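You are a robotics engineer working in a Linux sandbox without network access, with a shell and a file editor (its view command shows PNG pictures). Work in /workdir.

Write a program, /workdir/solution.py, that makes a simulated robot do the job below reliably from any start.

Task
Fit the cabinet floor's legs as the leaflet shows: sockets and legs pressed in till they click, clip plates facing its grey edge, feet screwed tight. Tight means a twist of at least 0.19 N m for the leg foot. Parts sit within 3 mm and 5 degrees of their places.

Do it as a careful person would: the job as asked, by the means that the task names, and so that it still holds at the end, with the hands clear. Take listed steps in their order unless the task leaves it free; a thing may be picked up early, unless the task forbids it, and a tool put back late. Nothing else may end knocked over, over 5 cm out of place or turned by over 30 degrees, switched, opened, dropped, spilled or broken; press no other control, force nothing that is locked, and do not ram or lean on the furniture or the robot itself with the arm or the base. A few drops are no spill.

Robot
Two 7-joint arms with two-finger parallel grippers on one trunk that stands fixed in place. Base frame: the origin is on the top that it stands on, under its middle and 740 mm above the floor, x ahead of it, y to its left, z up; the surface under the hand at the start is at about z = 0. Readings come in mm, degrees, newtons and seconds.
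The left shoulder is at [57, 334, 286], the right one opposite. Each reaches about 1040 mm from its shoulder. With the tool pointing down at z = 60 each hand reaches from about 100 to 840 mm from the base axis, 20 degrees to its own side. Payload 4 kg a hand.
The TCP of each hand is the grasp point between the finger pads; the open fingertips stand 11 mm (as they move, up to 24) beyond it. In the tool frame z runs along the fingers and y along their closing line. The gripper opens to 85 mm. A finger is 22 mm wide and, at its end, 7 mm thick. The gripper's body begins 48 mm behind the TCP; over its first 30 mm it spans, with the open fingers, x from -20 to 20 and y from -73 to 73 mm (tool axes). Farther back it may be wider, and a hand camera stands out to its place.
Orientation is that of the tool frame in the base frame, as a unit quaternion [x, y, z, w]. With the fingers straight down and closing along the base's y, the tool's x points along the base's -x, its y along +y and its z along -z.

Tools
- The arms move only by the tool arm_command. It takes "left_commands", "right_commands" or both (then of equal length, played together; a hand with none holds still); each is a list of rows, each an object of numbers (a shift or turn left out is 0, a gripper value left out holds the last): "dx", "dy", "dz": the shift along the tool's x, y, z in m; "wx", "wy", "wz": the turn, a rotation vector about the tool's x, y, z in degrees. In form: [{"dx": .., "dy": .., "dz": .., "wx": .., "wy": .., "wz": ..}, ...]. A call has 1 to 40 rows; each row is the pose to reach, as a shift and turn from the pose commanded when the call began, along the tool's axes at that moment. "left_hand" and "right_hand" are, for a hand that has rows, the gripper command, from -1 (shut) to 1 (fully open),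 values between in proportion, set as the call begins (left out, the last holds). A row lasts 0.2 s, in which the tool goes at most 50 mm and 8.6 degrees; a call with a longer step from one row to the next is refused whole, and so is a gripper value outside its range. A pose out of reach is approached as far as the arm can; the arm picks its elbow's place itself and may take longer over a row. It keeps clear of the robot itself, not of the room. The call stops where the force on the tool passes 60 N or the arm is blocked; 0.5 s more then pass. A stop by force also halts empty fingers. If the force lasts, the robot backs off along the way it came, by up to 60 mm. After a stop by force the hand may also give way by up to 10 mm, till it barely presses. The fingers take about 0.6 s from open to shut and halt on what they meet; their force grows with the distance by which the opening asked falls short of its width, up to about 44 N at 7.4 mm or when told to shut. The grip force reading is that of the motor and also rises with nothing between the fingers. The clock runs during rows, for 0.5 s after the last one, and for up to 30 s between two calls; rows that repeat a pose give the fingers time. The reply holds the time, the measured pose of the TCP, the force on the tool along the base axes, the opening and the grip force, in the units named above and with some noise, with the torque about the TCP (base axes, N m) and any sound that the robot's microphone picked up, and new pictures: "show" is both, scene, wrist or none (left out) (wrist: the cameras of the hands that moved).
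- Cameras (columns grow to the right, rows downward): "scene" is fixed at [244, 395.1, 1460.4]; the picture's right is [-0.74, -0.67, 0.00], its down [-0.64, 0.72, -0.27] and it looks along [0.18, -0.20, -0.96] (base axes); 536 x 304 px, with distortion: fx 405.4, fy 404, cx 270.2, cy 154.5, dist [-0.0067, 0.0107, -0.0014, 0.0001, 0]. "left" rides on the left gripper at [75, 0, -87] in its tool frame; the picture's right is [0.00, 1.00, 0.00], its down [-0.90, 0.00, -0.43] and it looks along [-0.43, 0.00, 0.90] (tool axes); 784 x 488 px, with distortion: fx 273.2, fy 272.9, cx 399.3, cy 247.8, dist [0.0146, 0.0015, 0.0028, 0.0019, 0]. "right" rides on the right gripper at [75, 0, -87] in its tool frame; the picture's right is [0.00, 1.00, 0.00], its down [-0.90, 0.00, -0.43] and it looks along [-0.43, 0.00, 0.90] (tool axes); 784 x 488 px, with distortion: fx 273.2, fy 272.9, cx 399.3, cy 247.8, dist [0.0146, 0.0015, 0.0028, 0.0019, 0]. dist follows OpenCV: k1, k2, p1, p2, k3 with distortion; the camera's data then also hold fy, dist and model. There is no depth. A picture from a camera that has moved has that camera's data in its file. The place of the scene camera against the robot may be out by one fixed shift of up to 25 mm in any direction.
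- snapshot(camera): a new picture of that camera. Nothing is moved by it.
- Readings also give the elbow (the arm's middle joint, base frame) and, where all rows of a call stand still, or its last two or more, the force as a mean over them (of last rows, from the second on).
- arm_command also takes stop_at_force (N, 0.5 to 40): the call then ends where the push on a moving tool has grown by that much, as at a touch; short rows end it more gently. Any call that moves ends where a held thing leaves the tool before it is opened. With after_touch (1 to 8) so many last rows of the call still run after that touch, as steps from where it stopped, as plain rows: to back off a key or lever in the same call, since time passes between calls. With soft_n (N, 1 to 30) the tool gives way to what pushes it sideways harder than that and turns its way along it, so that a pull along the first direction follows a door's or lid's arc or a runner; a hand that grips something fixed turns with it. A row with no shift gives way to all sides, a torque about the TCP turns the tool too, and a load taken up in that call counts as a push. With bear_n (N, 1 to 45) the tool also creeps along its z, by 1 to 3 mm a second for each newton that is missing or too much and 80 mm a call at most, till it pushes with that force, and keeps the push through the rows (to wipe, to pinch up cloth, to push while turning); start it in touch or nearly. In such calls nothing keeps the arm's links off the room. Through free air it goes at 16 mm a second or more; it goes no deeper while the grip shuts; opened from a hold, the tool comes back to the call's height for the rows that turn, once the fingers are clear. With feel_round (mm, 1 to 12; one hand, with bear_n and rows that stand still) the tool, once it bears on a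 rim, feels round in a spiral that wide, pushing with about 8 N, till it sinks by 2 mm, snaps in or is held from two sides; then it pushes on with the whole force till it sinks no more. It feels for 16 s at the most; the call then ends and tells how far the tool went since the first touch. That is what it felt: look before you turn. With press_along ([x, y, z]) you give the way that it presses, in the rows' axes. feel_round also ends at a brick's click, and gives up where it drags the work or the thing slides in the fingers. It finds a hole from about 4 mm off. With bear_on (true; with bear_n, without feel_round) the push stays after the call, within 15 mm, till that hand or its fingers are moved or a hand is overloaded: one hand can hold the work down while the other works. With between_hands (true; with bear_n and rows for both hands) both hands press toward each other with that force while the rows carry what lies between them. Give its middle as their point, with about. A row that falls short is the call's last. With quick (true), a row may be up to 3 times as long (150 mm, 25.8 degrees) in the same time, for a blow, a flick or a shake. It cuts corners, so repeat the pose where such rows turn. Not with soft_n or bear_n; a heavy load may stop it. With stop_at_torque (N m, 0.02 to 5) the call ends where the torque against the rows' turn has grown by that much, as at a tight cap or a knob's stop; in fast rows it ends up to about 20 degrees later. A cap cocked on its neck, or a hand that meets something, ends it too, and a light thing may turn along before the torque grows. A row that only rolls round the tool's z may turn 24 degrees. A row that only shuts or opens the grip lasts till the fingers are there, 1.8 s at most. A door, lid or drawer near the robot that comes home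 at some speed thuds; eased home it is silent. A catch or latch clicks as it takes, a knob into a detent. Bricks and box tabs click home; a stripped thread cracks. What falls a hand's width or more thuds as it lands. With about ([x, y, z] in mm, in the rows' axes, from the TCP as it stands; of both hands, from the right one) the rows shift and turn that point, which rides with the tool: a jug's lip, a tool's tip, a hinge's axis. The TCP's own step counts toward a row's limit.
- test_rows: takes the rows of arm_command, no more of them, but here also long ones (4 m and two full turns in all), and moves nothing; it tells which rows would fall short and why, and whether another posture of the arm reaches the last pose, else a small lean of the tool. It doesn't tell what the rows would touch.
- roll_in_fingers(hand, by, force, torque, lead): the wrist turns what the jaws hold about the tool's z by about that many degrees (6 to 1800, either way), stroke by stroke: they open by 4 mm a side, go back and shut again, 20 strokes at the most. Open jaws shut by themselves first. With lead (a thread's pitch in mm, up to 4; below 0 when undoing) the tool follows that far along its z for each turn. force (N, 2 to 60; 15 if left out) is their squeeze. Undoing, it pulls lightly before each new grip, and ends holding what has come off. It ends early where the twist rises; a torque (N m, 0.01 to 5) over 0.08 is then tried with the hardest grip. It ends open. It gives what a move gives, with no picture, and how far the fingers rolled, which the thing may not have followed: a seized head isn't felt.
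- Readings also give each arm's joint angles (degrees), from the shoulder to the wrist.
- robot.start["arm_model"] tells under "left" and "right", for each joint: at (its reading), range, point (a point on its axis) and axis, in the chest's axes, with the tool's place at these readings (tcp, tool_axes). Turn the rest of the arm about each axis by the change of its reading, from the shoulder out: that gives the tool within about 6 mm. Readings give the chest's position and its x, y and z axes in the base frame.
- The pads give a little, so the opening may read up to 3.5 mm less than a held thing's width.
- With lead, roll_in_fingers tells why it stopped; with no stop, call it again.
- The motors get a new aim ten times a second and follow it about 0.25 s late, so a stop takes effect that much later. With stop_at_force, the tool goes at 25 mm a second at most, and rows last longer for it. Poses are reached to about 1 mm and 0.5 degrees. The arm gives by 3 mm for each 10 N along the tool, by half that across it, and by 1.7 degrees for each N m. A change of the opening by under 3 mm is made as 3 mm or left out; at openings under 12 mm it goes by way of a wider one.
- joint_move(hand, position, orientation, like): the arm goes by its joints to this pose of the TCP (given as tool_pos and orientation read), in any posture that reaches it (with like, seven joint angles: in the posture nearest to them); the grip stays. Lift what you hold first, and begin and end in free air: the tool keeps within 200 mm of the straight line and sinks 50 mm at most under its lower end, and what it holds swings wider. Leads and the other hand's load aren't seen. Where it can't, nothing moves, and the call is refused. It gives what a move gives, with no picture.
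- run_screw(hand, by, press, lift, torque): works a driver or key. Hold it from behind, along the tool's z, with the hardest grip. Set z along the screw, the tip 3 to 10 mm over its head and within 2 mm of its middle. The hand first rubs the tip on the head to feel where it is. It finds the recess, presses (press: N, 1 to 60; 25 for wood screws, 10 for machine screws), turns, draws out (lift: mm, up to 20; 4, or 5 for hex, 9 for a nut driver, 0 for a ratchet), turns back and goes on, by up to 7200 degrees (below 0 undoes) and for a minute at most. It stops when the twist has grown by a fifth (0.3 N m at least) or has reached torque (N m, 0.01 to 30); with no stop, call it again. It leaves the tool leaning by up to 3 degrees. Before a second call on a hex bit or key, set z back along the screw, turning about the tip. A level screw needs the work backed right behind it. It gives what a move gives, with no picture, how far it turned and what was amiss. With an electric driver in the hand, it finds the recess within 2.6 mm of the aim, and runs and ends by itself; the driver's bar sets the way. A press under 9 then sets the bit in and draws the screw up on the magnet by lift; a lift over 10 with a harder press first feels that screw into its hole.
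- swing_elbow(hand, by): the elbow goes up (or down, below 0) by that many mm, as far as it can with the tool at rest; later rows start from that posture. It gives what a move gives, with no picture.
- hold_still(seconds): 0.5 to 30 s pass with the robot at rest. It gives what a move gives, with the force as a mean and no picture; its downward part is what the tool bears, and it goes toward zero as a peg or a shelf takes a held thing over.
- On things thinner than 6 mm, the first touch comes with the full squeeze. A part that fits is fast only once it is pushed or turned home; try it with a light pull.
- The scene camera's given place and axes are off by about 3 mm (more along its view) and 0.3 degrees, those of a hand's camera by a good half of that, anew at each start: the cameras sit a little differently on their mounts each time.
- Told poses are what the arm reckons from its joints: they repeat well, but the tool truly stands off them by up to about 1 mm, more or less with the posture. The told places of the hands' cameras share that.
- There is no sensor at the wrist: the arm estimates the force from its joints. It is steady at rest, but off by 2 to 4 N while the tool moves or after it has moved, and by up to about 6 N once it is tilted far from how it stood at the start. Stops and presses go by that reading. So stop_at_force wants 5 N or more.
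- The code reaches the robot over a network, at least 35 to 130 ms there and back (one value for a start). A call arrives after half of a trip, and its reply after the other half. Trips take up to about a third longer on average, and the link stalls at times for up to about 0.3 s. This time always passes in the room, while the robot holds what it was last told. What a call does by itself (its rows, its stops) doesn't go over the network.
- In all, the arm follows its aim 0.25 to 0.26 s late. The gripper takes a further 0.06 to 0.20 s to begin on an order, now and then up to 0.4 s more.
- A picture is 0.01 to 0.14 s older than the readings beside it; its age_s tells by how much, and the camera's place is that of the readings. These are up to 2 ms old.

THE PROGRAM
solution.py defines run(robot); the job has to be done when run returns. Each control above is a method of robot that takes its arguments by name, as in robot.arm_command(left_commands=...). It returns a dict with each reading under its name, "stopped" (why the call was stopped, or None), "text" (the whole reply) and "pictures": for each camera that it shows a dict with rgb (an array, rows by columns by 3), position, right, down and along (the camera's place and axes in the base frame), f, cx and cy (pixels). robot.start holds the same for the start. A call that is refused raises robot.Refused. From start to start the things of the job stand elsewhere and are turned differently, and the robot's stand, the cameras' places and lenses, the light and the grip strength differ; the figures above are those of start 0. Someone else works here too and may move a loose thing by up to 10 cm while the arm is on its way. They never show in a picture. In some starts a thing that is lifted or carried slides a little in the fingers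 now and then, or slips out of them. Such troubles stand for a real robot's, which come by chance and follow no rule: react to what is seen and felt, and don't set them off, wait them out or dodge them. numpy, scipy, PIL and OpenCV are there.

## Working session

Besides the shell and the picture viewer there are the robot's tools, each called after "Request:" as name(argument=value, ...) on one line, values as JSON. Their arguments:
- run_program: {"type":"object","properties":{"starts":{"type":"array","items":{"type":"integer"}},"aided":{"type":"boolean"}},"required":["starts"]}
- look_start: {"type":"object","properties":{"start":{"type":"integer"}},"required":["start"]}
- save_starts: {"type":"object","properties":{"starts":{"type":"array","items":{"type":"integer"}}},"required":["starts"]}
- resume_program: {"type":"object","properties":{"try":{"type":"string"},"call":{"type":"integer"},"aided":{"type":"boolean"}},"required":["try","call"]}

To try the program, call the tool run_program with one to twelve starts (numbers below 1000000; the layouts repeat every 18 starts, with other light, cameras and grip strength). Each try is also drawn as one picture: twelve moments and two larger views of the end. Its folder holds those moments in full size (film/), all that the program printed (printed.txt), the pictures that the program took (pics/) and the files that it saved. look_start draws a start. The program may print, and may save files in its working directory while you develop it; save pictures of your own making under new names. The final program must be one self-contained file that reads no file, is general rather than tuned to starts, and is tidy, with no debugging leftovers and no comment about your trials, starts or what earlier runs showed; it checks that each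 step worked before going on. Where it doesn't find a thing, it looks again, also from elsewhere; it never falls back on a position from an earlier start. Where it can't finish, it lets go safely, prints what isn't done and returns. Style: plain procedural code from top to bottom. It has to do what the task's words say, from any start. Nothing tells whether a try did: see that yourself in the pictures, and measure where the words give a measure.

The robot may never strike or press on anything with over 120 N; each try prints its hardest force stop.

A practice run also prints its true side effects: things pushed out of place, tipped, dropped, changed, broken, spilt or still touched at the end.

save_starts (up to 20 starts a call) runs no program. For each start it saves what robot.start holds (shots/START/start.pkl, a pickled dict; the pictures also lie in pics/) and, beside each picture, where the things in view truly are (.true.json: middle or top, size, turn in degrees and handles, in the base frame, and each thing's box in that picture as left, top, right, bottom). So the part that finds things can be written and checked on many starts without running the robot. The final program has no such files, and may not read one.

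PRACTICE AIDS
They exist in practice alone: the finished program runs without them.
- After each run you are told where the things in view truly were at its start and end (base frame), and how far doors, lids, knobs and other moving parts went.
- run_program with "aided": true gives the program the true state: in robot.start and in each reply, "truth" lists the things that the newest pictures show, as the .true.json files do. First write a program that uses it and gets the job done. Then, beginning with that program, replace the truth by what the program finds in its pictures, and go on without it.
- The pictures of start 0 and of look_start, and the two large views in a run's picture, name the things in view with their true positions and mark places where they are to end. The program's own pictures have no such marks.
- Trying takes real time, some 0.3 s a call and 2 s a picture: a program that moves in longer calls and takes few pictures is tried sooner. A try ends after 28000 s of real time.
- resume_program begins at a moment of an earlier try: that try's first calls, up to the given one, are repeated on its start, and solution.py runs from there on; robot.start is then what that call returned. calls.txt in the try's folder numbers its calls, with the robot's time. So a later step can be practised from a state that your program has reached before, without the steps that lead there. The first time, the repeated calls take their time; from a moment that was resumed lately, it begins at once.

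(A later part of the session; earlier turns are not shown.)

```bash
cd /workdir && cat src/a_head.py src/b_geom.py src/c_room.py src/d_move.py
```

```text
"""Fit the cabinet floor's sockets, legs, toe kick clips and feet, in the leaflet's order.

Lengths are in mm, angles in degrees; a pose is a 4 x 4 matrix in the base frame.
A part's own frame has its origin in the middle of its lower face and z along its axis, as it
stands when fitted; a clip's x points to its plate. The board's x points to its grey edge.
"""
import cv2
import numpy as np
from scipy.spatial.transform import Rotation

HANDS = ("left", "right")
UP = np.array([0.0, 0.0, 1.0])

# The parts as stacks of cylinders: radius, lower end, upper end.
SHAPES = {
    "socket": [(16.8, 0.0, 9.3), (28.0, 9.3, 12.8), (21.0, 12.8, 36.5)],
    "leg": [(16.0, 0.0, 58.0), (13.8, 58.0, 79.5), (12.8, 79.5, 84.5)],
    "clip": [(21.0, 0.0, 18.0)],
    "foot": [(19.8, 0.0, 32.0), (27.0, 32.0, 40.6)],
}
BORES = {"socket": 17.5, "clip": 16.6}
CLIP_LENGTH, PLATE_FACE, PLATE_THICKNESS, PLATE_WIDTH, NECK_WIDTH = 57.0, 36.0, 4.0, 40.0, 12.0
BOARD_TOP, GREY_EDGE, HOLE_RADIUS = 20.0, 6.0, 17.7
BOARD_X, BOARD_Y = (-108.0, 120.0), (-185.0, 185.0)
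HOLES = np.array([[65.0, -135.0], [65.0, 135.0], [-65.0, -135.0], [-65.0, 135.0]])
LEAFLET_WIDTH, LEAFLET_RISE, LEAFLET_RUN, LEAFLET_DEPTH = 420.0, 265.0, 135.0, 193.0

# The leaflet's steps: how many of each part, and to which holes they go.
PLACES = {"socket": (0, 1, 2, 3), "leg": (0, 1, 2, 3), "clip": (0, 1), "foot": (0, 1, 2, 3)}
# Height of a part's lower face: as it meets what takes it, loosely in, and home.
HEIGHTS = {"socket": (20.0, 12.0, 11.0), "leg": (47.5, 26.0, 25.0),
           "clip": (109.5, 80.0, 47.0), "foot": (109.5, 92.0, 83.0)}
# A grip: the width held, the height that the fingertips keep, and how far they reach past the part's axis.
GRIPS = {"socket": (41.0, 17.0, 12.0), "leg": (32.0, 28.0, 6.5), "clip": (42.0, 4.0, 12.0), "foot": (53.0, 24.0, 12.0)}
UPSIDE_DOWN_GRIPS = {"socket": (55.0, 12.0, 12.0), "leg": (32.0, 28.0, 6.5), "foot": (40.0, 16.0, 12.0)}
# The opening at which the fingertips stand on a part's top.
PRESS_GAPS = {"socket": 30.0, "leg": 0.0, "clip": 36.0, "foot": 0.0}
PITCH, TWIST = 3.0, 0.35

# How a part may lie, as the tilt of its axis and its spin about it; the first way is the usual one.
RESTS = {"socket": [(0, 0), (106, 0), (180, 0)], "leg": [(90, 0), (0, 0), (180, 0)],
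         "clip": [(0, 0), (90, 88.5), (90, 0)], "foot": [(0, 0), (78, 0), (180, 0)]}

# Colours are logarithms, taken against the table's: lightness, blue over yellow, red over green.
COLOUR_AXES = np.float32([[1 / 3, -0.5, 1], [1 / 3, -0.5, -1], [1 / 3, 1, 0]])
BOARD_TINT = np.array([0.3, -0.18, 0.1])
LIGHTNESS = {"socket": (-9.0, -1.3, -0.4), "leg": (-0.7, 0.05, 0.7), "clip": (-0.25, 0.3, 9.0),
             "foot": (-1.9, -0.65, 0.1)}

# The robot as spheres: x, y, z, radius.
HAND_BODY = np.array([
    [0, -20, -72, 24], [0, 20, -72, 24], [0, 0, -112, 40], [0, 0, -145, 40], [0, 0, -185, 40],
    [0, 0, -225, 41], [0, 0, -265, 44], [83, -9, -99, 21], [83, 9, -99, 21], [55, 0, -117, 16],
    [-41, 0, -94, 22], [-41, 0, -110, 22], [62, -27, -152, 22], [62, 27, -152, 22],
    [66, 0, -152, 22]], float)
MAST = np.array([[0, 0, 15, 58], [0, 0, 55, 52], [42, 0, 92, 30], [-60, 0, 95, 40], [-110, 0, 100, 40]]
                + [[-10 - 0.23 * s, 0, 105 + s, 30] for s in range(0, 900, 30)], float)


# ---------------------------------------------------------------- poses

def turn(axis, angle):
    """Poses turned about axis 0, 1 or 2; the angle may be an array."""
    a = np.radians(angle)
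    pose = np.tile(np.eye(4), np.shape(a) + (1, 1))
    i, j = (axis + 1) % 3, (axis + 2) % 3
    pose[..., i, i] = pose[..., j, j] = np.cos(a)
    pose[..., j, i] = np.sin(a)
    pose[..., i, j] = -np.sin(a)
    return pose


def shift(x=0.0, y=0.0, z=0.0):
    pose = np.eye(4)
    pose[:3, 3] = x, y, z
    return pose


def nudge(values):
    """The pose of a shift and a rotation vector."""
    pose = shift(*values[:3])
    pose[:3, :3] = Rotation.from_rotvec(values[3:], degrees=True).as_matrix()
    return pose


def carry(pose, points):
    """Points of a frame, given in the frame outside it; poses may be stacked."""
    return np.asarray(points, float) @ np.swapaxes(pose[..., :3, :3], -1, -2) + (
        pose[..., :3, 3] if np.ndim(points) == 1 else pose[..., None, :3, 3])


def wrap(angle):
    return (angle + 180.0) % 360.0 - 180.0


def heading(vector):
    return np.degrees(np.arctan2(vector[..., 1], vector[..., 0]))


def length(vectors):
    return np.linalg.norm(vectors, axis=-1)


def grid(xs, ys, z):
    return np.stack(np.meshgrid(xs, ys, [z], indexing="ij"), axis=-1)[:, :, 0].astype(float)


def middle(part):
    return carry(part["pose"], [0, 0, SHAPES[part["kind"]][-1][2] / 2])


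def cylinders(kind):
    """A part's bulk: x, y, radius, lower and upper end of each cylinder."""
    pieces = [(0.0, 0.0) + piece for piece in SHAPES[kind]]
    if kind == "clip":
        ends = SHAPES[kind][0][1:]
        pieces += [(x, 0.0, NECK_WIDTH / 2) + ends for x in (23.0, 29.5)]
        pieces += [(PLATE_FACE - PLATE_THICKNESS / 2, y, 2.1) + ends for y in np.linspace(-18, 18, 11)]
    return np.array(pieces)


def resting(kind, tilt, spin):
    """A part's pose as it rests on a level face, with its middle over the origin."""
    pose = turn(1, tilt) @ turn(2, spin) @ shift(0, 0, -SHAPES[kind][-1][2] / 2)
    lowest = min(carry(pose, [x, y, z])[2] - r * length(pose[2, :2])
                 for x, y, r, *ends in cylinders(kind) for z in ends)
    return shift(0, 0, -lowest) @ pose


# ---------------------------------------------------------------- the arms' kinematics

def arm_geometry(start, hand):
    """The arm stretched straight up: its links, the senses of its joints and their ranges."""
    model = start["arm_model"][hand]
    pose, points, axes = shift(*start["chest position"]), [], []
    for angle, point, axis in zip(model["at"], model["point"], model["axis"]):
        points.append(carry(pose, point))
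        axes.append(pose[:3, :3] @ axis)
        pose = pose @ nudge(np.r_[point, -angle * np.array(axis) / length(axis)]) @ shift(*-np.array(point))
    points = np.array(points + [carry(pose, model["tcp"])])
    return {"points": points, "sense": np.sign(np.sum(axes, axis=1)), "range": np.array(model["range"], float)}


def arm_frames(arm, joints):
    """For rows of joint angles: the tool's poses and the places of the seven joints."""
    joints = np.atleast_2d(joints) * arm["sense"]
    pose, places = np.tile(shift(*arm["points"][0]), (len(joints), 1, 1)), []
    for i, link in enumerate(np.diff(arm["points"], axis=0)):
        places.append(pose[:, :3, 3])
        pose = pose @ turn(1 if i % 2 else 2, joints[:, i]) @ shift(*link)
    return pose @ turn(2, 180.0), np.stack(places, axis=1)


def arm_joints(arm, poses, swivel, flip):
    """Joint angles for tool poses, given the third joint and the wrist's side; NaN out of reach."""
    p = arm["points"]
    upper, fore, hand = p[3, 2] - p[1, 2], p[5, 2] - p[3, 2], p[7, 2] - p[5, 2]
    inner, outer = p[2, 1] - p[0, 1], p[6, 1] - p[2, 1]
    d = poses[:, :3, 3] - hand * poses[:, :3, 2] - [p[0, 0], p[0, 1], p[1, 2]]
    a3 = np.radians(swivel) + np.zeros(len(poses))
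    s3, c3 = np.sin(a3), np.cos(a3)
    rest = (d ** 2).sum(1) - upper ** 2 - fore ** 2 - inner ** 2 - outer ** 2 - 2 * inner * outer * c3
    with np.errstate(invalid="ignore"):
        a4 = np.arctan2(inner * s3, upper) + np.arccos(rest / (2 * fore * np.hypot(upper, inner * s3)))
        out = fore * np.sin(a4)
        wx, wy, wz = out * c3 - outer * s3, out * s3 + outer * c3 + inner, upper + fore * np.cos(a4)
        a2 = np.arccos(d[:, 2] / np.hypot(wx, wz)) - np.arctan2(wx, wz)
    a1 = np.arctan2(d[:, 1], d[:, 0]) - np.arctan2(wy, wx * np.cos(a2) + wz * np.sin(a2))
    a = np.degrees([a1, a2, a3, a4])
    forearm = turn(2, a[0]) @ turn(1, a[1]) @ turn(2, a[2]) @ turn(1, a[3])
    m = np.swapaxes(forearm, 1, 2) @ poses @ turn(2, 180.0)
    wrist = np.degrees([np.arctan2(flip * m[:, 1, 2], flip * m[:, 0, 2]), flip * np.arccos(np.clip(m[:, 2, 2], -1, 1)),
                        np.arctan2(flip * m[:, 2, 1], -flip * m[:, 2, 0])])
    return wrap(np.vstack([a, wrist]).T * arm["sense"])


def joint_room(arm, joints):
    """How far the nearest joint is from the end of its range (negative out of reach)."""
    room = np.minimum(joints - arm["range"][:, 0], arm["range"][:, 1] - joints).min(-1)
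    return np.nan_to_num(room, nan=-1.0)


def wrist_room(joints):
    """How far the wrist is from its singular posture: stretched, with its bend across the elbow's."""
    return np.hypot(np.abs(joints[..., 4]) - 90, joints[..., 5])


# ---------------------------------------------------------------- room to move

def finger_tip(gap):
    """How far the fingertips stand beyond the TCP at this opening."""
    return np.sqrt(57.5 ** 2 - (gap / 2 - 5.7) ** 2) - 33.0


def hand_spheres(gap):
    """The hand in the tool's frame."""
    side, tip = gap / 2, finger_tip(gap)
    finger = [(7.3, 3.7, 3.7, 3.7), (0, 3.7, 3.7, 3.7), (4.5, 7.2, 13, 7.2), (4.5, 7.2, 24, 7.2), (5, 8, 35, 8),
              (7, 18, 47, 8), (7, 27, 52, 7), (12, 7, 46, 8)]
    spheres = [(x, side + y, tip - back, r) for x, y, back, r in finger]
    for share in (0.3, 0.6, 0.95):
        spheres.append((5, side + 27 + share * (36 - side), tip - 52 - share * (46 - 0.25 * (85 - gap) + tip - 11), 9))
        spheres.append((12, side + 7 + share * (6 - side), tip - 46 - share * (tip + 31), 8))
    mirrors = [(x, y, 1, 1) for x in (-1, 1) for y in (-1, 1)]
    return np.vstack([(np.array(spheres)[:, None] * mirrors).reshape(-1, 4), HAND_BODY])


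def arm_spheres(places):
    """Upper arm and forearm, from the shoulder to the wrist, for rows of joint places."""
    share = np.linspace(0, 1, 7)[None, :, None]
    upper = places[:, 1:2] + share * (places[:, 3:4] - places[:, 1:2])
    fore = places[:, 3:4] + share[:, 1:] * (places[:, 5:6] - places[:, 3:4])
    radii = np.array([64, 60, 52, 50, 52, 60, 64, 58, 50, 46, 46, 50, 54.0])
    return np.concatenate([upper, fore], axis=1), radii


def column_spheres(arm):
    return np.array([[*arm["points"][0, :2], z, 52.0 + z / 40] for z in range(15, 260, 30)])


def robot_spheres(cell, hand, joints):
    """An arm with its column and its hand, at these joint angles."""
    arm = cell["arms"][hand]
    tool, places = arm_frames(arm, joints)
    centres, radii = arm_spheres(places)
    own = hand_spheres(cell["now"][hand + "_finger_gap"])
    return np.vstack([column_spheres(arm), np.c_[centres[0], radii], np.c_[carry(tool[0], own[:, :3]), own[:, 3]]])


def part_spheres(kind):
    """A part in its own frame, as rings of small spheres round its cylinders' ends and middles."""
    rings = [(x + (r - 4) * np.cos(a), y + (r - 4) * np.sin(a), z, 4.0) for x, y, r, low, high in cylinders(kind)
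             for z in np.unique(np.clip(np.linspace(low + 4, high - 4, 1 + int((high - low) / 14)), 4, None))
             for a in (np.arange(8) * np.pi / 4 if r > 6 else [0.0])]
    return np.array(rings)


def outside(*excess):
    """Distance from a box or a cylinder, given how far a point is beyond each of its sides."""
    excess = np.array(excess)
    return np.sqrt((np.maximum(excess, 0) ** 2).sum(0)) + np.minimum(excess.max(0), 0)


def part_distance(part, points):
    p = carry(np.linalg.inv(part["pose"]), points)
    return np.min([outside(np.hypot(p[..., 0] - x, p[..., 1] - y) - r, np.maximum(low - p[..., 2], p[..., 2] - high))
                   for x, y, r, low, high in cylinders(part["kind"])], axis=0)


def board_distance(cell, points):
    p = carry(np.linalg.inv(cell["board"]), points)
    return outside(np.maximum(BOARD_X[0] - p[..., 0], p[..., 0] - BOARD_X[1]), np.abs(p[..., 1]) - BOARD_Y[1],
                   p[..., 2] - BOARD_TOP)


def leaflet_distance(cell, points):
    """The leaflet stands as a wedge; its frame lies in the middle of its lower edge, x to the front."""
    p = carry(np.linalg.inv(cell["leaflet"]), points)
    face = (p[..., 0] * LEAFLET_RISE + p[..., 2] * LEAFLET_RUN) / np.hypot(LEAFLET_RISE, LEAFLET_RUN)
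    section = np.max([face, p[..., 2] - LEAFLET_RISE, -LEAFLET_DEPTH - p[..., 0]], axis=0)
    return outside(section, np.abs(p[..., 1]) - LEAFLET_WIDTH / 2)


def wall_distance(cell, points):
    """Behind the board, only what the leaflet and the robot itself take up is known to be free."""
    to_board = np.linalg.inv(cell["board"])
    taken = [carry(to_board, arm["points"][0])[0] - 100 for arm in cell["arms"].values()]
    taken.append(carry(to_board @ cell["leaflet"], [-LEAFLET_DEPTH - 20, 0, 0])[0])
    return carry(to_board, points)[..., 0] - min(taken)


def sphere_distance(spheres, points):
    squares = (points ** 2).sum(-1)[..., None] - 2 * points @ spheres[:, :3].T + (spheres[:, :3] ** 2).sum(-1)
    return (np.sqrt(np.maximum(squares, 0)) - spheres[:, 3]).min(-1)


def clearance(cell, hand, joints, spheres, skip=(), floor=0.0):
    """For rows of joint angles, the least room round the arm and the spheres that ride with its tool.

    The other arm is taken to be at its rest. What is known less well counts as nearer, the table and
    the board as farther. Till the leaflet is found, all up to its height counts as taken.
    """
    arm, other = cell["arms"][hand], HANDS[hand == "left"]
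    tool, places = arm_frames(arm, joints)
    links, link_radii = arm_spheres(places)
    riding, radii = carry(tool, spheres[:, :3]), spheres[:, 3]
    points, sizes = np.concatenate([links[:, 2:], riding], axis=1), np.r_[link_radii[2:], radii]
    fixed = np.vstack([MAST, robot_spheres(cell, other, cell["rest"][other])])
    room = np.minimum(sphere_distance(fixed, points) - 10 - sizes, 4 * (points[..., 2] - floor - sizes))
    if cell["leaflet"] is None:
        room = np.minimum(room, points[..., 2] - LEAFLET_RISE - sizes)
    else:
        room = np.min([room, leaflet_distance(cell, points) - 8 - sizes, wall_distance(cell, points) - sizes,
                       4 * (board_distance(cell, points) - sizes)], axis=0)
    low, sizes = points[..., 2] - sizes < 190, np.broadcast_to(sizes, room.shape)
    for part in cell["parts"]:
        near = low & (length(points[..., :2] - part["pose"][:2, 3]) < sizes + 130)
        if near.any() and not any(part is skipped for skipped in skip):
            room[near] = np.minimum(room[near], part_distance(part, points[near]) - sizes[near])
    own = np.minimum(sphere_distance(column_spheres(arm), riding),
                     (length(riding[:, :, None] - links[:, None, :5]) - link_radii[:5]).min(-1)) - 10
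    return np.minimum(room.min(1), (own - radii).min(1))


# ---------------------------------------------------------------- moving

def send(cell, control, **arguments):
    """Call the robot, and keep its readings and what it heard; a refused call counts as stopped."""
    try:
        reply = getattr(cell["robot"], control)(**arguments)
    except cell["robot"].Refused:
        return {"stopped": "refused"}
    cell["now"].update(reply)
    if reply.get("heard"):
        cell["heard"] += " " + str(reply["heard"])
    return reply


def joints_now(cell, hand):
    return np.array(cell["now"][hand + "_joint angles"], float)


def tool_now(cell, hand):
    pose = shift(*cell["now"][hand + "_tool_pos"])
    pose[:3, :3] = Rotation.from_quat(cell["now"][hand + "_orientation"]).as_matrix()
    return pose


def rows_for(change, step, rest):
    """Rows that make this change of pose in steps of that many mm, then rest."""
    way = np.r_[change[:3, 3] / 1000, Rotation.from_matrix(change[:3, :3]).as_rotvec(degrees=True)]
    count = int(np.clip(np.ceil(max(1000 * length(way[:3]) / step, length(way[3:]) / 8)), 1, 40 - rest))
    return [dict(zip(("dx", "dy", "dz", "wx", "wy", "wz"), (way * min(k / count, 1)).tolist()))
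            for k in range(1, count + rest + 1)]


def go_straight(cell, hand, goal, step=30.0, rest=0, **options):
    """Move the tool along a line; tells whether it got there without a stop."""
    rows = rows_for(np.linalg.inv(cell["aim"][hand]) @ goal, step, rest)
    reply = send(cell, "arm_command", **{hand + "_commands": rows}, **options)
    cell["aim"][hand] = tool_now(cell, hand) if reply["stopped"] else goal
    return not reply["stopped"]


def go_up(cell, hand, by, step=30.0, **options):
    return go_straight(cell, hand, shift(0, 0, by) @ cell["aim"][hand], step, **options)


def draw_back(cell, hand, by):
    """Lift the empty hand off the work. Leaving a thing that it pressed may stop it once."""
    goal = shift(0, 0, by) @ tool_now(cell, hand)
    return go_straight(cell, hand, goal) or go_straight(cell, hand, goal)


def push_now(cell, hand):
    return cell["now"][hand + "_ft_force"][2]


def set_gap(cell, hand, gap):
    value = float(np.clip(gap / 42.6 - 1, -1, 1))
    send(cell, "arm_command", **{hand + "_commands": [{}], hand + "_hand": value})
    return cell["now"][hand + "_finger_gap"]


def shuts_on(cell, hand, width, gap):
    """Shut the fingers toward this opening; tells whether they halt on a thing of that width."""
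    return abs(set_gap(cell, hand, gap) - width) < 4.5


def let_go(cell, hand, width):
    set_gap(cell, hand, width + 16)
    draw_back(cell, hand, 90)


def load_spheres(cell, hand):
    """The hand as it is now, with what it holds."""
    spheres, part = hand_spheres(cell["now"][hand + "_finger_gap"]), cell["held"][hand]
    if part is None:
        return spheres
    own = part_spheres(part["kind"])
    return np.vstack([spheres, np.c_[carry(part["in_hand"], own[:, :3]), own[:, 3]]])


def travel_cost(start, ends):
    return length((ends - start) * [1.5, 1.5, 1.0, 1.0, 0.6, 0.6, 0.3])


def find_way(cell, hand, goal):
    """Corners of a free way in joint space from where the arm stands to the goal, or None.

    Two trees grow from the ends till they meet. Near the ends the way may be as tight as they are.
    """
    arm, start, spheres = cell["arms"][hand], joints_now(cell, hand), load_spheres(cell, hand)
    ends = np.array([start, goal])
    end_rooms = clearance(cell, hand, ends, spheres, floor=50.0)

    def advance(a, b):
        steps = np.linspace(a, b, 3 + int(travel_cost(a, b) / 3))
        allowed = (end_rooms - 3 + 0.3 * np.maximum(travel_cost(ends, steps[:, None]) - 6, 0)).min(1)
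        for k in range(0, len(steps), 12):
            tight = clearance(cell, hand, steps[k:k + 12], spheres, floor=50.0) < np.minimum(allowed[k:k + 12], 25.0)
            if tight.any():
                return steps[max(k + np.argmax(tight) - 3, 0)]
        return b

    def grow(tree, target):
        branch = min(tree, key=lambda branch: travel_cost(branch[-1], target))
        tree.append(branch + [advance(branch[-1], target)])
        return tree[-1]

    trees, random = ([[start]], [[goal]]), cell["random"]
    for count in range(600):
        target = start + random.uniform(0, 1) * (goal - start)
        target += random.normal(0, min(0.5 + count / 60, 2), 7) * [25, 25, 15, 25, 30, 30, 30]
        target[3] = max(target[3], 20)
        first = grow(trees[count % 2], np.clip(target, *(arm["range"] + [5, -5]).T) if count else goal)
        second = grow(trees[1 - count % 2], first[-1])
        if second[-1] is first[-1]:
            way = (first + second[-2::-1])[::1 - 2 * (count % 2)]
            break
    else:
        return None
    for _ in range(3):
        fine = np.vstack([np.linspace(a, b, 4)[:-1] for a, b in zip(way, way[1:])] + [goal])
        way, k = [start], 0
        while k < len(fine) - 1:
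            farthest_first = range(len(fine) - 1, k, -1)
            k = next((j for j in farthest_first if np.array_equal(advance(fine[k], fine[j]), fine[j])), k + 1)
            way.append(fine[k])
    return way


def hops(arm, a, b):
    """Split a line in joint space so that the tool keeps near the chord of each piece."""
    tips = arm_frames(arm, np.linspace(a, b, 9))[0][:, :3, 3]
    bulge, dip = length(tips - np.linspace(tips[0], tips[-1], 9)).max(), tips[[0, -1], 2].min() - tips[:, 2].min()
    if bulge < 90 and dip < 25 and np.abs(b - a).max() < 100:
        return [b]
    return hops(arm, a, (a + b) / 2) + hops(arm, (a + b) / 2, b)


def swing(cell, hand, joints, splits=3):
    """One move by the joints. With a load the arm refuses some that it will make in halves."""
    pose = arm_frames(cell["arms"][hand], joints)[0][0]
    stopped = send(cell, "joint_move", hand=hand, position=pose[:3, 3].tolist(), like=joints.tolist(),
                   orientation=Rotation.from_matrix(pose[:3, :3]).as_quat().tolist())["stopped"]
    if stopped == "refused" and splits:
        return all(swing(cell, hand, half, splits - 1) for half in ((joints_now(cell, hand) + joints) / 2, joints))
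    cell["aim"][hand] = tool_now(cell, hand) if stopped else pose
    return not stopped and length(tool_now(cell, hand)[:3, 3] - pose[:3, 3]) < 10


def go_to(cell, hand, goal):
    """Take the arm to these joint angles by a free way, the other one resting; tells whether it got there."""
    other = HANDS[hand == "left"]
    if cell["busy"] == other and not go_to(cell, other, rest_posture(cell, other)):
        return False
    cell["busy"] = hand
    way = find_way(cell, hand, goal)
    return way is not None and all(swing(cell, hand, joints)
                                   for a, b in zip(way, way[1:]) for joints in hops(cell["arms"][hand], a, b))


def postures(cell, hand, poses, swivels=(0, -30, 30, -65, 65)):
    """All postures for stacks of tool poses, each stack being passed along a line.

    Gives the stacks' numbers, the joint angles at their poses and how awkward each posture is.
    """
    arm, found = cell["arms"][hand], []
    for swivel in swivels:
        for flip in (1, -1):
            joints = arm_joints(arm, poses.reshape(-1, 4, 4), swivel, flip).reshape(poses.shape[:2] + (7,))
            room = joint_room(arm, joints).min(1)
            steady = np.abs(joints - joints[:, :1]).max((1, 2)) < 55
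            good = np.flatnonzero((room > 5) & steady & (joints[..., 3].min(1) > 12) & (wrist_room(joints).min(1) > 20))
            straight = np.maximum(25 - np.abs(joints[good][..., [3, 5]]).min(1), 0) @ [12, 4]
            found.append((good, joints[good], abs(swivel) + 3 * np.maximum(20 - room[good], 0) + straight))
    return [np.concatenate(column) for column in zip(*found)]


def best_posture(cell, hand, stacks, spheres, skip=()):
    """The easiest free posture for one of these stacks of tool poses: its cost, its stack, its first joints."""
    numbers, joints, costs = postures(cell, hand, stacks)
    costs = costs + 0.3 * travel_cost(joints_now(cell, hand), joints[:, 0]) + 25 * (cell["busy"] != hand)
    costs += cell["random"].uniform(0, 1 + 20 * cell["setbacks"], len(costs))
    best, order = (np.inf, None, None), np.argsort(costs)
    for batch in np.split(order, np.arange(16, len(order), 16)):
        if len(batch) == 0 or costs[batch[0]] > best[0]:
            break
        room = clearance(cell, hand, joints[batch].reshape(-1, 7), spheres, skip).reshape(len(batch), -1).min(1)
        totals = np.where(room > 1, costs[batch] + 30 * np.maximum(11 - room, 0), np.inf)
        k = int(np.argmin(totals))
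        if totals[k] < best[0]:
            best = (totals[k], stacks[numbers[batch[k]]], joints[batch[k], 0])
    return best


def rest_posture(cell, hand):
    """Where an arm waits; its hand may stay turned as it is."""
    if cell["leaflet"] is not None:
        cell["rest"][hand][6] = np.clip(joints_now(cell, hand)[6], -150, 150)
    return cell["rest"][hand]


def fold_away(cell, hand):
    """Find the arm a place to wait in, high over its own side and clear of the wall, and go there."""
    for bearing in (50, 25, 0, -15):
        rest = np.array([bearing if hand == "left" else -bearing, -5, 0, 95, 0, 90, 0]) * cell["arms"][hand]["sense"]
        turned = rest + np.arange(-150, 151, 50)[:, None] * np.eye(7)[6]
        rest[6] = np.clip(joints_now(cell, hand)[6], -150, 150)
        if clearance(cell, hand, turned, hand_spheres(85)).min() > 15 and go_to(cell, hand, rest):
            cell["rest"][hand], cell["busy"] = rest, None
            return
```

```bash
cd /workdir && cat src/e_see.py
```

```text
# ---------------------------------------------------------------- pictures

def camera_of(shot):
    pose = np.eye(4)
    pose[:3] = np.column_stack([shot[key] for key in ("right", "down", "along", "position")])
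    lens = np.array([[shot["f"], 0, shot["cx"]], [0, shot.get("fy", shot["f"]), shot["cy"]], [0, 0, 1]])
    return {"pose": pose, "lens": lens, "size": shot["rgb"].shape[1::-1]}


def develop(cell, name, shot):
    """A picture without distortion, its colours taken against the table's."""
    picture = camera_of(shot)
    picture["pose"] = picture["pose"] @ cell["mount"][name]
    picture["spheres"] = np.vstack([MAST] + [robot_spheres(cell, hand, joints_now(cell, hand)) for hand in HANDS])
    maps = cv2.initUndistortRectifyMap(picture["lens"], np.array(shot.get("dist", [0.0] * 5)), None,
                                       picture["lens"], picture["size"], cv2.CV_32FC1)
    rgb = cv2.remap(np.float32(shot["rgb"]), *maps, cv2.INTER_CUBIC, borderMode=cv2.BORDER_REPLICATE)
    picture["light"] = np.maximum(cv2.GaussianBlur(rgb, (0, 0), 0.7), 0) + 8
    picture["colour"] = np.log(picture["light"]) @ COLOUR_AXES
    if cell["board"] is None:
        points = grid(np.arange(50, 650, 15), np.arange(-450, 550, 15), 0).reshape(-1, 3)
        tints = np.zeros((len(points), 1))
    else:
        points = carry(cell["board"], grid(np.arange(-270, 270, 15), np.arange(-570, 570, 15), 0).reshape(-1, 3))
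        tints = (board_distance(cell, points) < 0)[:, None] * BOARD_TINT
    seen = in_view(cell, picture, points, 5.0)
    if seen.any():
        picture["colour"] -= np.median((colour_at(picture, project(picture, points)) - tints)[seen], axis=0)
    return picture


def take_picture(cell, name):
    return develop(cell, name, cell["robot"].snapshot(camera=name)["pictures"][name])


def project(camera, points, pose=None):
    p = carry(np.linalg.inv(camera["pose"] if pose is None else pose), points)
    return p[..., :2] / np.maximum(p[..., 2:], 1e-3) * np.diag(camera["lens"])[:2] + camera["lens"][:2, 2]


def colour_at(picture, pixels, layer="colour"):
    where = np.float32(np.clip(pixels, -1, 9999)).reshape(len(pixels), -1, 2)
    colours = cv2.remap(picture[layer], where, None, cv2.INTER_LINEAR, borderMode=cv2.BORDER_REPLICATE)
    return colours.reshape(pixels.shape[:-1] + (3,))


def hides(part, eye, points, grow=0.0):
    """Which of these points a part hides from the eye."""
    to_part = np.linalg.inv(part["pose"])
    p = carry(to_part, points)
    d = carry(to_part, eye) - p
    flat, rise = d[..., :2], d[..., 2] + 1e-9
    hidden = np.zeros(p.shape[:-1], bool)
    for number, (x, y, r, low, high) in enumerate(cylinders(part["kind"])):
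        a, b, start = (low - grow - p[..., 2]) / rise, (high + grow - p[..., 2]) / rise, p[..., :2] - (x, y)
        first, last = np.maximum(np.minimum(a, b), 0), np.minimum(np.maximum(a, b), 1)
        nearest = np.clip(-(start * flat).sum(-1) / ((flat ** 2).sum(-1) + 1e-9), first, last)
        hit = (first < last) & (length(start + nearest[..., None] * flat) < r + grow)
        if part["kind"] == "clip" and number == 0:
            widest = np.maximum(*[length(start + share[..., None] * flat) for share in (first, last)])
            hit &= widest > BORES["clip"] - grow
        hidden |= hit
    return hidden


def in_view(cell, camera, points, margin, parts=()):
    """Which points are in the camera's frame and not hidden by the robot, the leaflet or these parts."""
    pixels, eye = project(camera, points), camera["pose"][:3, 3]
    seen = ((pixels > 4) & (pixels < np.array(camera["size"]) - 5)).all(-1)
    points, spheres = points[seen], camera["spheres"]
    spheres = spheres[length(spheres[:, :3] - eye) > spheres[:, 3] + 10]
    reach, centres = length(points - eye)[:, None], spheres[:, :3] - eye
    along = (points - eye) / reach @ centres.T
    nearest = np.clip(along, 0, reach)
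    free = ((centres ** 2).sum(1) - 2 * nearest * along + nearest ** 2 > (spheres[:, 3] + margin) ** 2).all(1)
    if cell["leaflet"] is not None:
        shares = np.linspace(0, min(1.0, LEAFLET_RISE / eye[2]), 20)[:, None, None]
        free &= leaflet_distance(cell, points + shares * (eye - points)).min(0) > 8
    for part in parts:
        free &= ~hides(part, eye, points, margin)
    seen[seen] = free
    return seen


# ---------------------------------------------------------------- fitting edges

def rim(radius, z, x=0.0, y=0.0):
    """An edge is given as pairs of close points along it."""
    a = np.linspace(0, 2 * np.pi, int(2.2 * radius), endpoint=False)[:, None] + [0, 0.004]
    return np.stack([x + radius * np.cos(a), y + radius * np.sin(a), np.full_like(a, z)], axis=-1)


def line(a, b, step=3.0):
    a, b = np.array(a, float), np.array(b, float)
    count = int(np.ceil(length(b - a) / step))
    return a + ((np.arange(count)[:, None] + [0.5, 0.55]) / count)[..., None] * (b - a)


def part_edges(part, eye):
    """The rims and the outline that a part shows to the eye."""
    kind, own_eye = part["kind"], carry(np.linalg.inv(part["pose"]), eye)
    top = SHAPES[kind][-1][2]
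    edges = [rim(BORES[kind], top)] if kind in BORES else []
    for r, low, high in SHAPES[kind]:
        edges += [rim(r, low), rim(r, high)]
        half = np.degrees(np.arccos(r / max(length(own_eye[:2]), r)))
        for side in (half, -half) if half > 0 else ():
            edges.append(carry(turn(2, heading(own_eye) + side), line((r, 0, low), (r, 0, high))))
    if kind == "clip":
        back, wing, neck = PLATE_FACE - PLATE_THICKNESS, PLATE_WIDTH / 2, NECK_WIDTH / 2
        half = [(21.0, neck), (back, neck), (back, wing), (PLATE_FACE, wing)]
        corners = half + [(x, -y) for x, y in half[::-1]]
        edges += [line(a + (z,), b + (z,), 2.0) for a, b in zip(corners, corners[1:]) for z in (0, top)]
    edges = carry(part["pose"], np.concatenate(edges))
    return edges[~hides(part, eye, edges[:, 0], -0.6)]


def all_parts(cell):
    """The parts that lie about or are fitted, and those in the hands."""
    held = [dict(part, pose=tool_now(cell, hand) @ part["in_hand"]) for hand, part in cell["held"].items() if part]
    return cell["parts"] + held


def shown(cell, picture, edges, hiding):
    return edges[in_view(cell, picture, edges[:, 0], 1.0, hiding)]


def board_edges(cell, picture):
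    """What the picture shows of the board's top, its holes and the parts in them."""
    back, front, (right, left) = BOARD_X[0], BOARD_X[1] - GREY_EDGE, BOARD_Y
    corners = [(x, y, BOARD_TOP) for x, y in ((back, right), (back, left), (front, left), (front, right))]
    own = [line(a, b, 11.0) for a, b in zip(corners, corners[1:] + corners[:1])]
    own += [rim(HOLE_RADIUS, BOARD_TOP, x, y) for x, y in HOLES]
    parts = all_parts(cell)
    edges = [shown(cell, picture, carry(cell["board"], np.concatenate(own)), parts)]
    for part in parts:
        if part["hole"] is not None:
            own = part_edges(part, picture["pose"][:3, 3])
            own = own[own[:, 0, 2] > BOARD_TOP + 1]
            edges.append(shown(cell, picture, own, [other for other in parts if other is not part]))
    return np.concatenate(edges)


def fit_edges(views, frame, spread, camera_spread=(0,) * 6):
    """Move a model till its edges lie on those of the pictures; views are pairs of a picture and edges.

    The spreads tell how far it may be off along and about the frame's axes, and the camera along and about
    its own. Gives the model's motion, the camera's, and the share of the edges that was found.
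    """
    spread = np.r_[spread, camera_spread].astype(float)
    scale = np.eye(12)[spread > 0] * spread
    views = [(picture, edges) for picture, edges in views if len(edges)]
    if sum(len(edges) for _, edges in views) < 15:
        return np.eye(4), np.eye(4), 0.0
    steps, values, random = np.arange(-26, 26.1, 0.5), np.zeros(len(scale)), np.random.default_rng(0)

    def motions(values):
        return frame @ nudge((values @ scale)[:6]) @ np.linalg.inv(frame), nudge((values @ scale)[6:])

    def pixels(values):
        model, mount = motions(values)
        return np.concatenate([project(picture, carry(model, edges), picture["pose"] @ mount)
                               for picture, edges in views])

    for reach in (1.0, 0.3, 0.0):
        pairs = pixels(values)
        along = pairs[:, 1] - pairs[:, 0]
        normals = along[:, ::-1] * [1, -1] / np.maximum(length(along), 1e-9)[:, None]
        slopes = np.column_stack([((pixels(values + 0.01 * unit) - pairs)[:, 0] * normals).sum(1) / 0.01
                                  for unit in np.eye(len(values))])
        across = np.split(pairs[:, :1] + steps[:, None] * normals[:, None], np.cumsum([len(e) for _, e in views])[:-1])
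        light = np.concatenate([colour_at(picture, where, "light") for (picture, _), where in zip(views, across)])
        rise = (np.roll(light, 2, axis=1) - np.roll(light, -2, axis=1)) / cv2.dilate(light, np.ones((1, 13)))
        contrast = length(rise @ COLOUR_AXES * [1, 2.5, 2.5])
        contrast[:, :2] = contrast[:, -2:] = 0
        strength = contrast ** 2 / (contrast ** 2 + 0.12 ** 2)
        tries = random.normal(0, reach, (2000 if reach else 1, len(values)))
        tries[0] = 0
        columns = np.clip(np.rint((slopes @ tries.T - steps[0]) * 2).astype(int), 0, len(steps) - 1)
        merit = np.take_along_axis(strength, columns, axis=1).mean(0) - 0.004 * ((values + tries) ** 2).sum(1)
        change = tries[np.argmax(merit)]
        for _ in range(8):
            near = np.exp(-0.5 * ((steps - (slopes @ change)[:, None]) / 1.2) ** 2)
            pull = near * contrast ** 3 + 1e-12
            found, weight = pull @ steps / pull.sum(1), (near * strength).sum(1) / (near.sum(1) + 1e-9)
            weighed = slopes.T * weight
            change = np.linalg.solve(weighed @ slopes + np.eye(len(values)), weighed @ found - values)
        values = values + change
    window = np.abs(steps - (slopes @ change)[:, None])
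    on_edge, beside = (contrast * (window <= 1.0)).max(1), (contrast * (window <= 2.5)).max(1)
    return *motions(values), float(np.mean((on_edge > 0.07) & (on_edge > 0.9 * beside)))


def refit_part(cell, picture, part, frame, spread):
    """A part's pose as the picture shows it, and how well it shows it."""
    edges = part_edges(part, picture["pose"][:3, 3])
    others = [other for other in all_parts(cell) if length(middle(other) - middle(part)) > 30]
    motion, _, share = fit_edges([(picture, shown(cell, picture, edges, others))], frame, spread)
    return motion @ part["pose"], share


def move_board(cell, pose):
    """The board lies flat on the table, and the fitted parts go with it."""
    pose = shift(*pose[:2, 3]) @ turn(2, heading(pose[:, 0]))
    for part in cell["parts"]:
        if part["hole"] is not None:
            part["pose"] = pose @ np.linalg.inv(cell["board"]) @ part["pose"]
    cell["board"] = pose


def refit_board(cell, picture):
    motion, _, share = fit_edges([(picture, board_edges(cell, picture))], cell["board"], (3, 3, 0.7, 0, 0, 1),
                                 (0, 0, 0, 0.1, 0.1, 0.1))
    if share > 0.5:
        move_board(cell, motion @ cell["board"])
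    return share > 0.5


# ---------------------------------------------------------------- finding things

def chart(cell, picture, centre, half, step, z=0.0, parts=()):
    """A level plane as the picture shows it: its points, their colours, and which of them are in view."""
    span = step * np.arange(-(half // step), half // step + 1)
    points = grid(centre[0] + span, centre[1] + span, z)
    coarse = in_view(cell, picture, points[1::3, 1::3], 4.0, parts)
    seen = np.pad(coarse.repeat(3, 0).repeat(3, 1), (0, 2))[:len(span), :len(span)]
    return points, colour_at(picture, project(picture, points)), seen


def soft(excess):
    return np.clip(excess, -1, 1).astype(np.float32)


def match(evidence, inside, beside):
    """Where a shape fits best on a chart of evidence for and against it: its merit, row and column."""
    weights = inside / max(inside.sum(), 1) - beside / max(beside.sum(), 1)
    merits = cv2.matchTemplate(np.float32(evidence), np.float32(weights / 2), cv2.TM_CCORR)
    row, column = np.unravel_index(np.argmax(merits), merits.shape)
    return float(merits[row, column]), row + len(inside) // 2, column + len(inside) // 2


def find_board(cell, picture, near):
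    """The board's pose from its wooden top, either way round; nothing if it does not show."""
    points, colours, seen = chart(cell, picture, near, 700, 4.0, BOARD_TOP)
    wooden = soft((colours[..., 2] - colours[..., 1] - 0.14) / 0.05) * seen
    span, half = 4.0 * np.arange(-60, 61), np.array([BOARD_X[1] - GREY_EDGE - BOARD_X[0], 2 * BOARD_Y[1]]) / 2
    tries = []
    for yaw in np.arange(0, 180, 1.5):
        beyond = (np.abs(carry(turn(2, -yaw), grid(span, span, 0))[..., :2]) - half).max(-1)
        tries.append(match(wooden, beyond < 0, (beyond > 0) & (beyond < 20)) + (yaw,))
    merit, row, column, yaw = max(tries)
    return [shift(*points[row, column, :2]) @ turn(2, yaw + about) @ shift(-half[0] - BOARD_X[0])
            for about in (0, 180) if merit > 0.5]


def front_merit(cell, picture, pose):
    """How well the board fits this way round: its holes lie off its middle, and its front edge is grey."""
    trial = dict(cell, board=pose)
    _, _, share = fit_edges([(picture, board_edges(trial, picture))], pose, (3, 3, 0, 0, 0, 1))
    strip = carry(pose, grid(BOARD_X[1] + np.arange(-9, 4.0), np.arange(-170, 171, 5), BOARD_TOP))
    clear = in_view(cell, picture, strip, 4.0).all(0)
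    blue = colour_at(picture, project(picture, strip))[:, clear, 1]
    return share + 2 * (np.median(blue, axis=1).max() if clear.sum() > 10 else 0.05)


def find_leaflet(cell, picture):
    """The leaflet's pose from the white margin along its lower edge, behind the board; both ends must show."""
    points, colours, seen = chart(cell, picture, cell["board"][:3, 3], 750, 3.0)
    paper = soft((colours[..., 1] + 0.1 * colours[..., 0] - 0.055) / 0.03) * seen
    own, span, tries = carry(np.linalg.inv(cell["board"]), points), 3.0 * np.arange(-85, 86), []
    paper *= (own[..., 0] < BOARD_X[0]) & (own[..., 0] > BOARD_X[0] - 230)
    for yaw in heading(cell["board"][:, 0]) + np.arange(-24, 25, 1.5):
        x, y, _ = np.moveaxis(carry(turn(2, -yaw), grid(span, span, 0)), -1, 0)
        margin, beyond = (x < 0) & (x > -9), np.abs(y) - LEAFLET_WIDTH / 2
        table = (x > 0) & (x < 9) & (beyond < 0) | (np.abs(x) < 9) & (beyond > 0) & (beyond < 30)
        tries.append(match(paper, margin & (beyond < 0), table) + (yaw,))
    merit, row, column, yaw = max(tries)
    pose = shift(*points[row, column]) @ turn(2, yaw)
    corners = [(-LEAFLET_RUN * up, LEAFLET_WIDTH / 2 * side, LEAFLET_RISE * up)
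               for up, side in ((0.6, -1), (0, -1), (0, 1), (0.6, 1))]
    edges = carry(pose, np.concatenate([line(a, b, 5.0) for a, b in zip(corners, corners[1:])]))
    motion, _, share = fit_edges([(picture, shown(cell, picture, edges, ()))], pose, (3, 8, 0, 0, 0, 1))
    x, y, _ = np.moveaxis(carry(np.linalg.inv(motion @ pose), points), -1, 0)
    ends = [sign * paper[(x < 0) & (x > -9) & (np.abs(side * y - LEAFLET_WIDTH / 2 + 15 * sign) < 10)]
            for side in (1, -1) for sign in (1, -1)]
    whole = all(end.sum() > 0.3 * len(end) for end in ends)
    return motion @ pose if merit > 0.6 and share > 0.6 and whole else None


def best_parts(cell, picture, points, colours, evidence, kinds):
    """The parts that may make the blob in the middle of a patch of the chart, each with its merit."""
    eye, seed, inner = picture["pose"][:3, 3], points[len(points) // 2, len(points) // 2], points[10:-10, 10:-10]
    floor = BOARD_TOP * (board_distance(cell, seed + (eye - seed) * 35 / eye[2] - 25 * UP) < 0)
    spot = seed + (eye - seed) * (floor + 18) / eye[2] - 18 * UP
    core = slice(len(points) // 2 - 8, len(points) // 2 + 9)
    lightness, tries = np.median(colours[core, core, 0][evidence[core, core] >= evidence[core, core].mean()]), []
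    for kind in kinds:
        darkest, usual, lightest = LIGHTNESS[kind]
        if not darkest < lightness < lightest:
            continue
        own = np.minimum(evidence, soft(np.minimum(colours[..., 0] - darkest, lightest - colours[..., 0]) / 0.15))
        own[evidence == 0] = 0
        for tilt, spin in RESTS[kind][:None if kind in cell["dropped"] else 1]:
            turned, rest = [], resting(kind, tilt, spin)
            for yaw in np.arange(0, 360, 360 if tilt % 180 == 0 and kind != "clip" else 12):
                part = {"kind": kind, "pose": shift(*spot) @ turn(2, yaw) @ rest, "hole": None}
                inside = hides(part, eye, inner)
                merit, row, column = match(own, inside, cv2.dilate(np.uint8(inside), np.ones((5, 5))) > inside)
                part["pose"] = shift(*(points[row, column] - seed) * (1 - (floor + 18) / eye[2])) @ part["pose"]
                part["merit"] = merit - 0.15 * (lightness - usual) ** 2 - 0.04 * (tilt != RESTS[kind][0][0])
                turned.append(part)
            best = int(np.argmax([part["merit"] for part in turned]))
            tries += [turned[best]] + [turned[best - len(turned) // 2]] * (len(turned) > 1)
    return tries


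def blemish(picture, part):
    """A foot's sole is plain but for its shading, unlike a socket seen from above: how far this part's is from that."""
    own = grid(np.arange(-15, 16, 3), np.arange(-15, 16, 3), SHAPES["foot"][-1][2]).reshape(-1, 3)
    sole = carry(part["pose"], own)
    if part["kind"] != "foot" or hides(part, picture["pose"][:3, 3], sole, -0.6).any():
        return 0.0
    lightness = colour_at(picture, project(picture, sole))[:, 0]
    shading = own @ np.linalg.lstsq(own, lightness, rcond=None)[0]
    return float(np.clip(7 * (lightness - shading).std() - 0.45, 0, 0.8))


def settled(cell, picture, part):
    """A loose part, fitted to the picture as it rests."""
    turns, part = part["kind"] == "clip" or abs(part["pose"][2, 2]) < 0.9, dict(part)
    for spread in ((2.5, 2.5, 0, 0, 0, 5 * turns), (1, 1, 0, 0, 0, 2 * turns)):
        part["pose"], part["share"] = refit_part(cell, picture, part, shift(*middle(part)), spread)
    return dict(part, range=length(middle(part) - picture["pose"][:3, 3]))


def find_parts(cell, picture, near, half, kinds):
    """The loose parts of these kinds that the picture shows round a place.

    After searches in vain, a poorer likeness will do: a part may have come to lean on something.
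    """
    fitted = [part for part in all_parts(cell) if part["hole"] is not None or "in_hand" in part]
    points, colours, seen = chart(cell, picture, near, half + 110, 2.5, 0.0, fitted)
    eye, found, leeway = picture["pose"][:3, 3], [], 0.1 * min(cell["searches"], 3)
    evidence = soft(np.maximum(colours[..., 1] + 0.1 * np.maximum(colours[..., 0], 0) - 0.075,
                               -0.2 * (colours[..., 0] + 0.85)) / 0.035)
    evidence *= seen
    surroundings = 1.4 * cv2.GaussianBlur(np.float32((evidence > -0.6) & seen), (0, 0), 22)
    wanted = np.pad(np.ones(np.array(seen.shape) - 84, bool), 42) & (length(points - eye) < 1.75 * eye[2])
    for _ in range(30):
        blobs = cv2.morphologyEx(np.float32(evidence > 0), cv2.MORPH_CLOSE, np.ones((11, 11)))
        heat = (cv2.GaussianBlur(blobs, (0, 0), 6) - surroundings) * wanted
        row, column = np.unravel_index(np.argmax(heat), heat.shape)
        if heat[row, column] < 0.1:
            break
        patch = np.s_[row - 42:row + 43, column - 42:column + 43]
        tries = best_parts(cell, picture, points[patch], colours[patch], evidence[patch], kinds)
        least = max([part["merit"] - 0.2 for part in tries] + [0.4])
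        tries = [settled(cell, picture, part) for part in tries if part["merit"] > least]
        for part in tries:
            part["merit"] += part["share"] - blemish(picture, part)
        best = max(tries, key=lambda part: part["merit"], default=None)
        if best is not None and best["merit"] > 1.0 - leeway * (best["kind"] in cell["dropped"]):
            found.append(best)
            evidence[patch][hides(best, eye, points[patch], 4.0)] = 0
        wanted[row - 8:row + 9, column - 8:column + 9] = False
    return found
```

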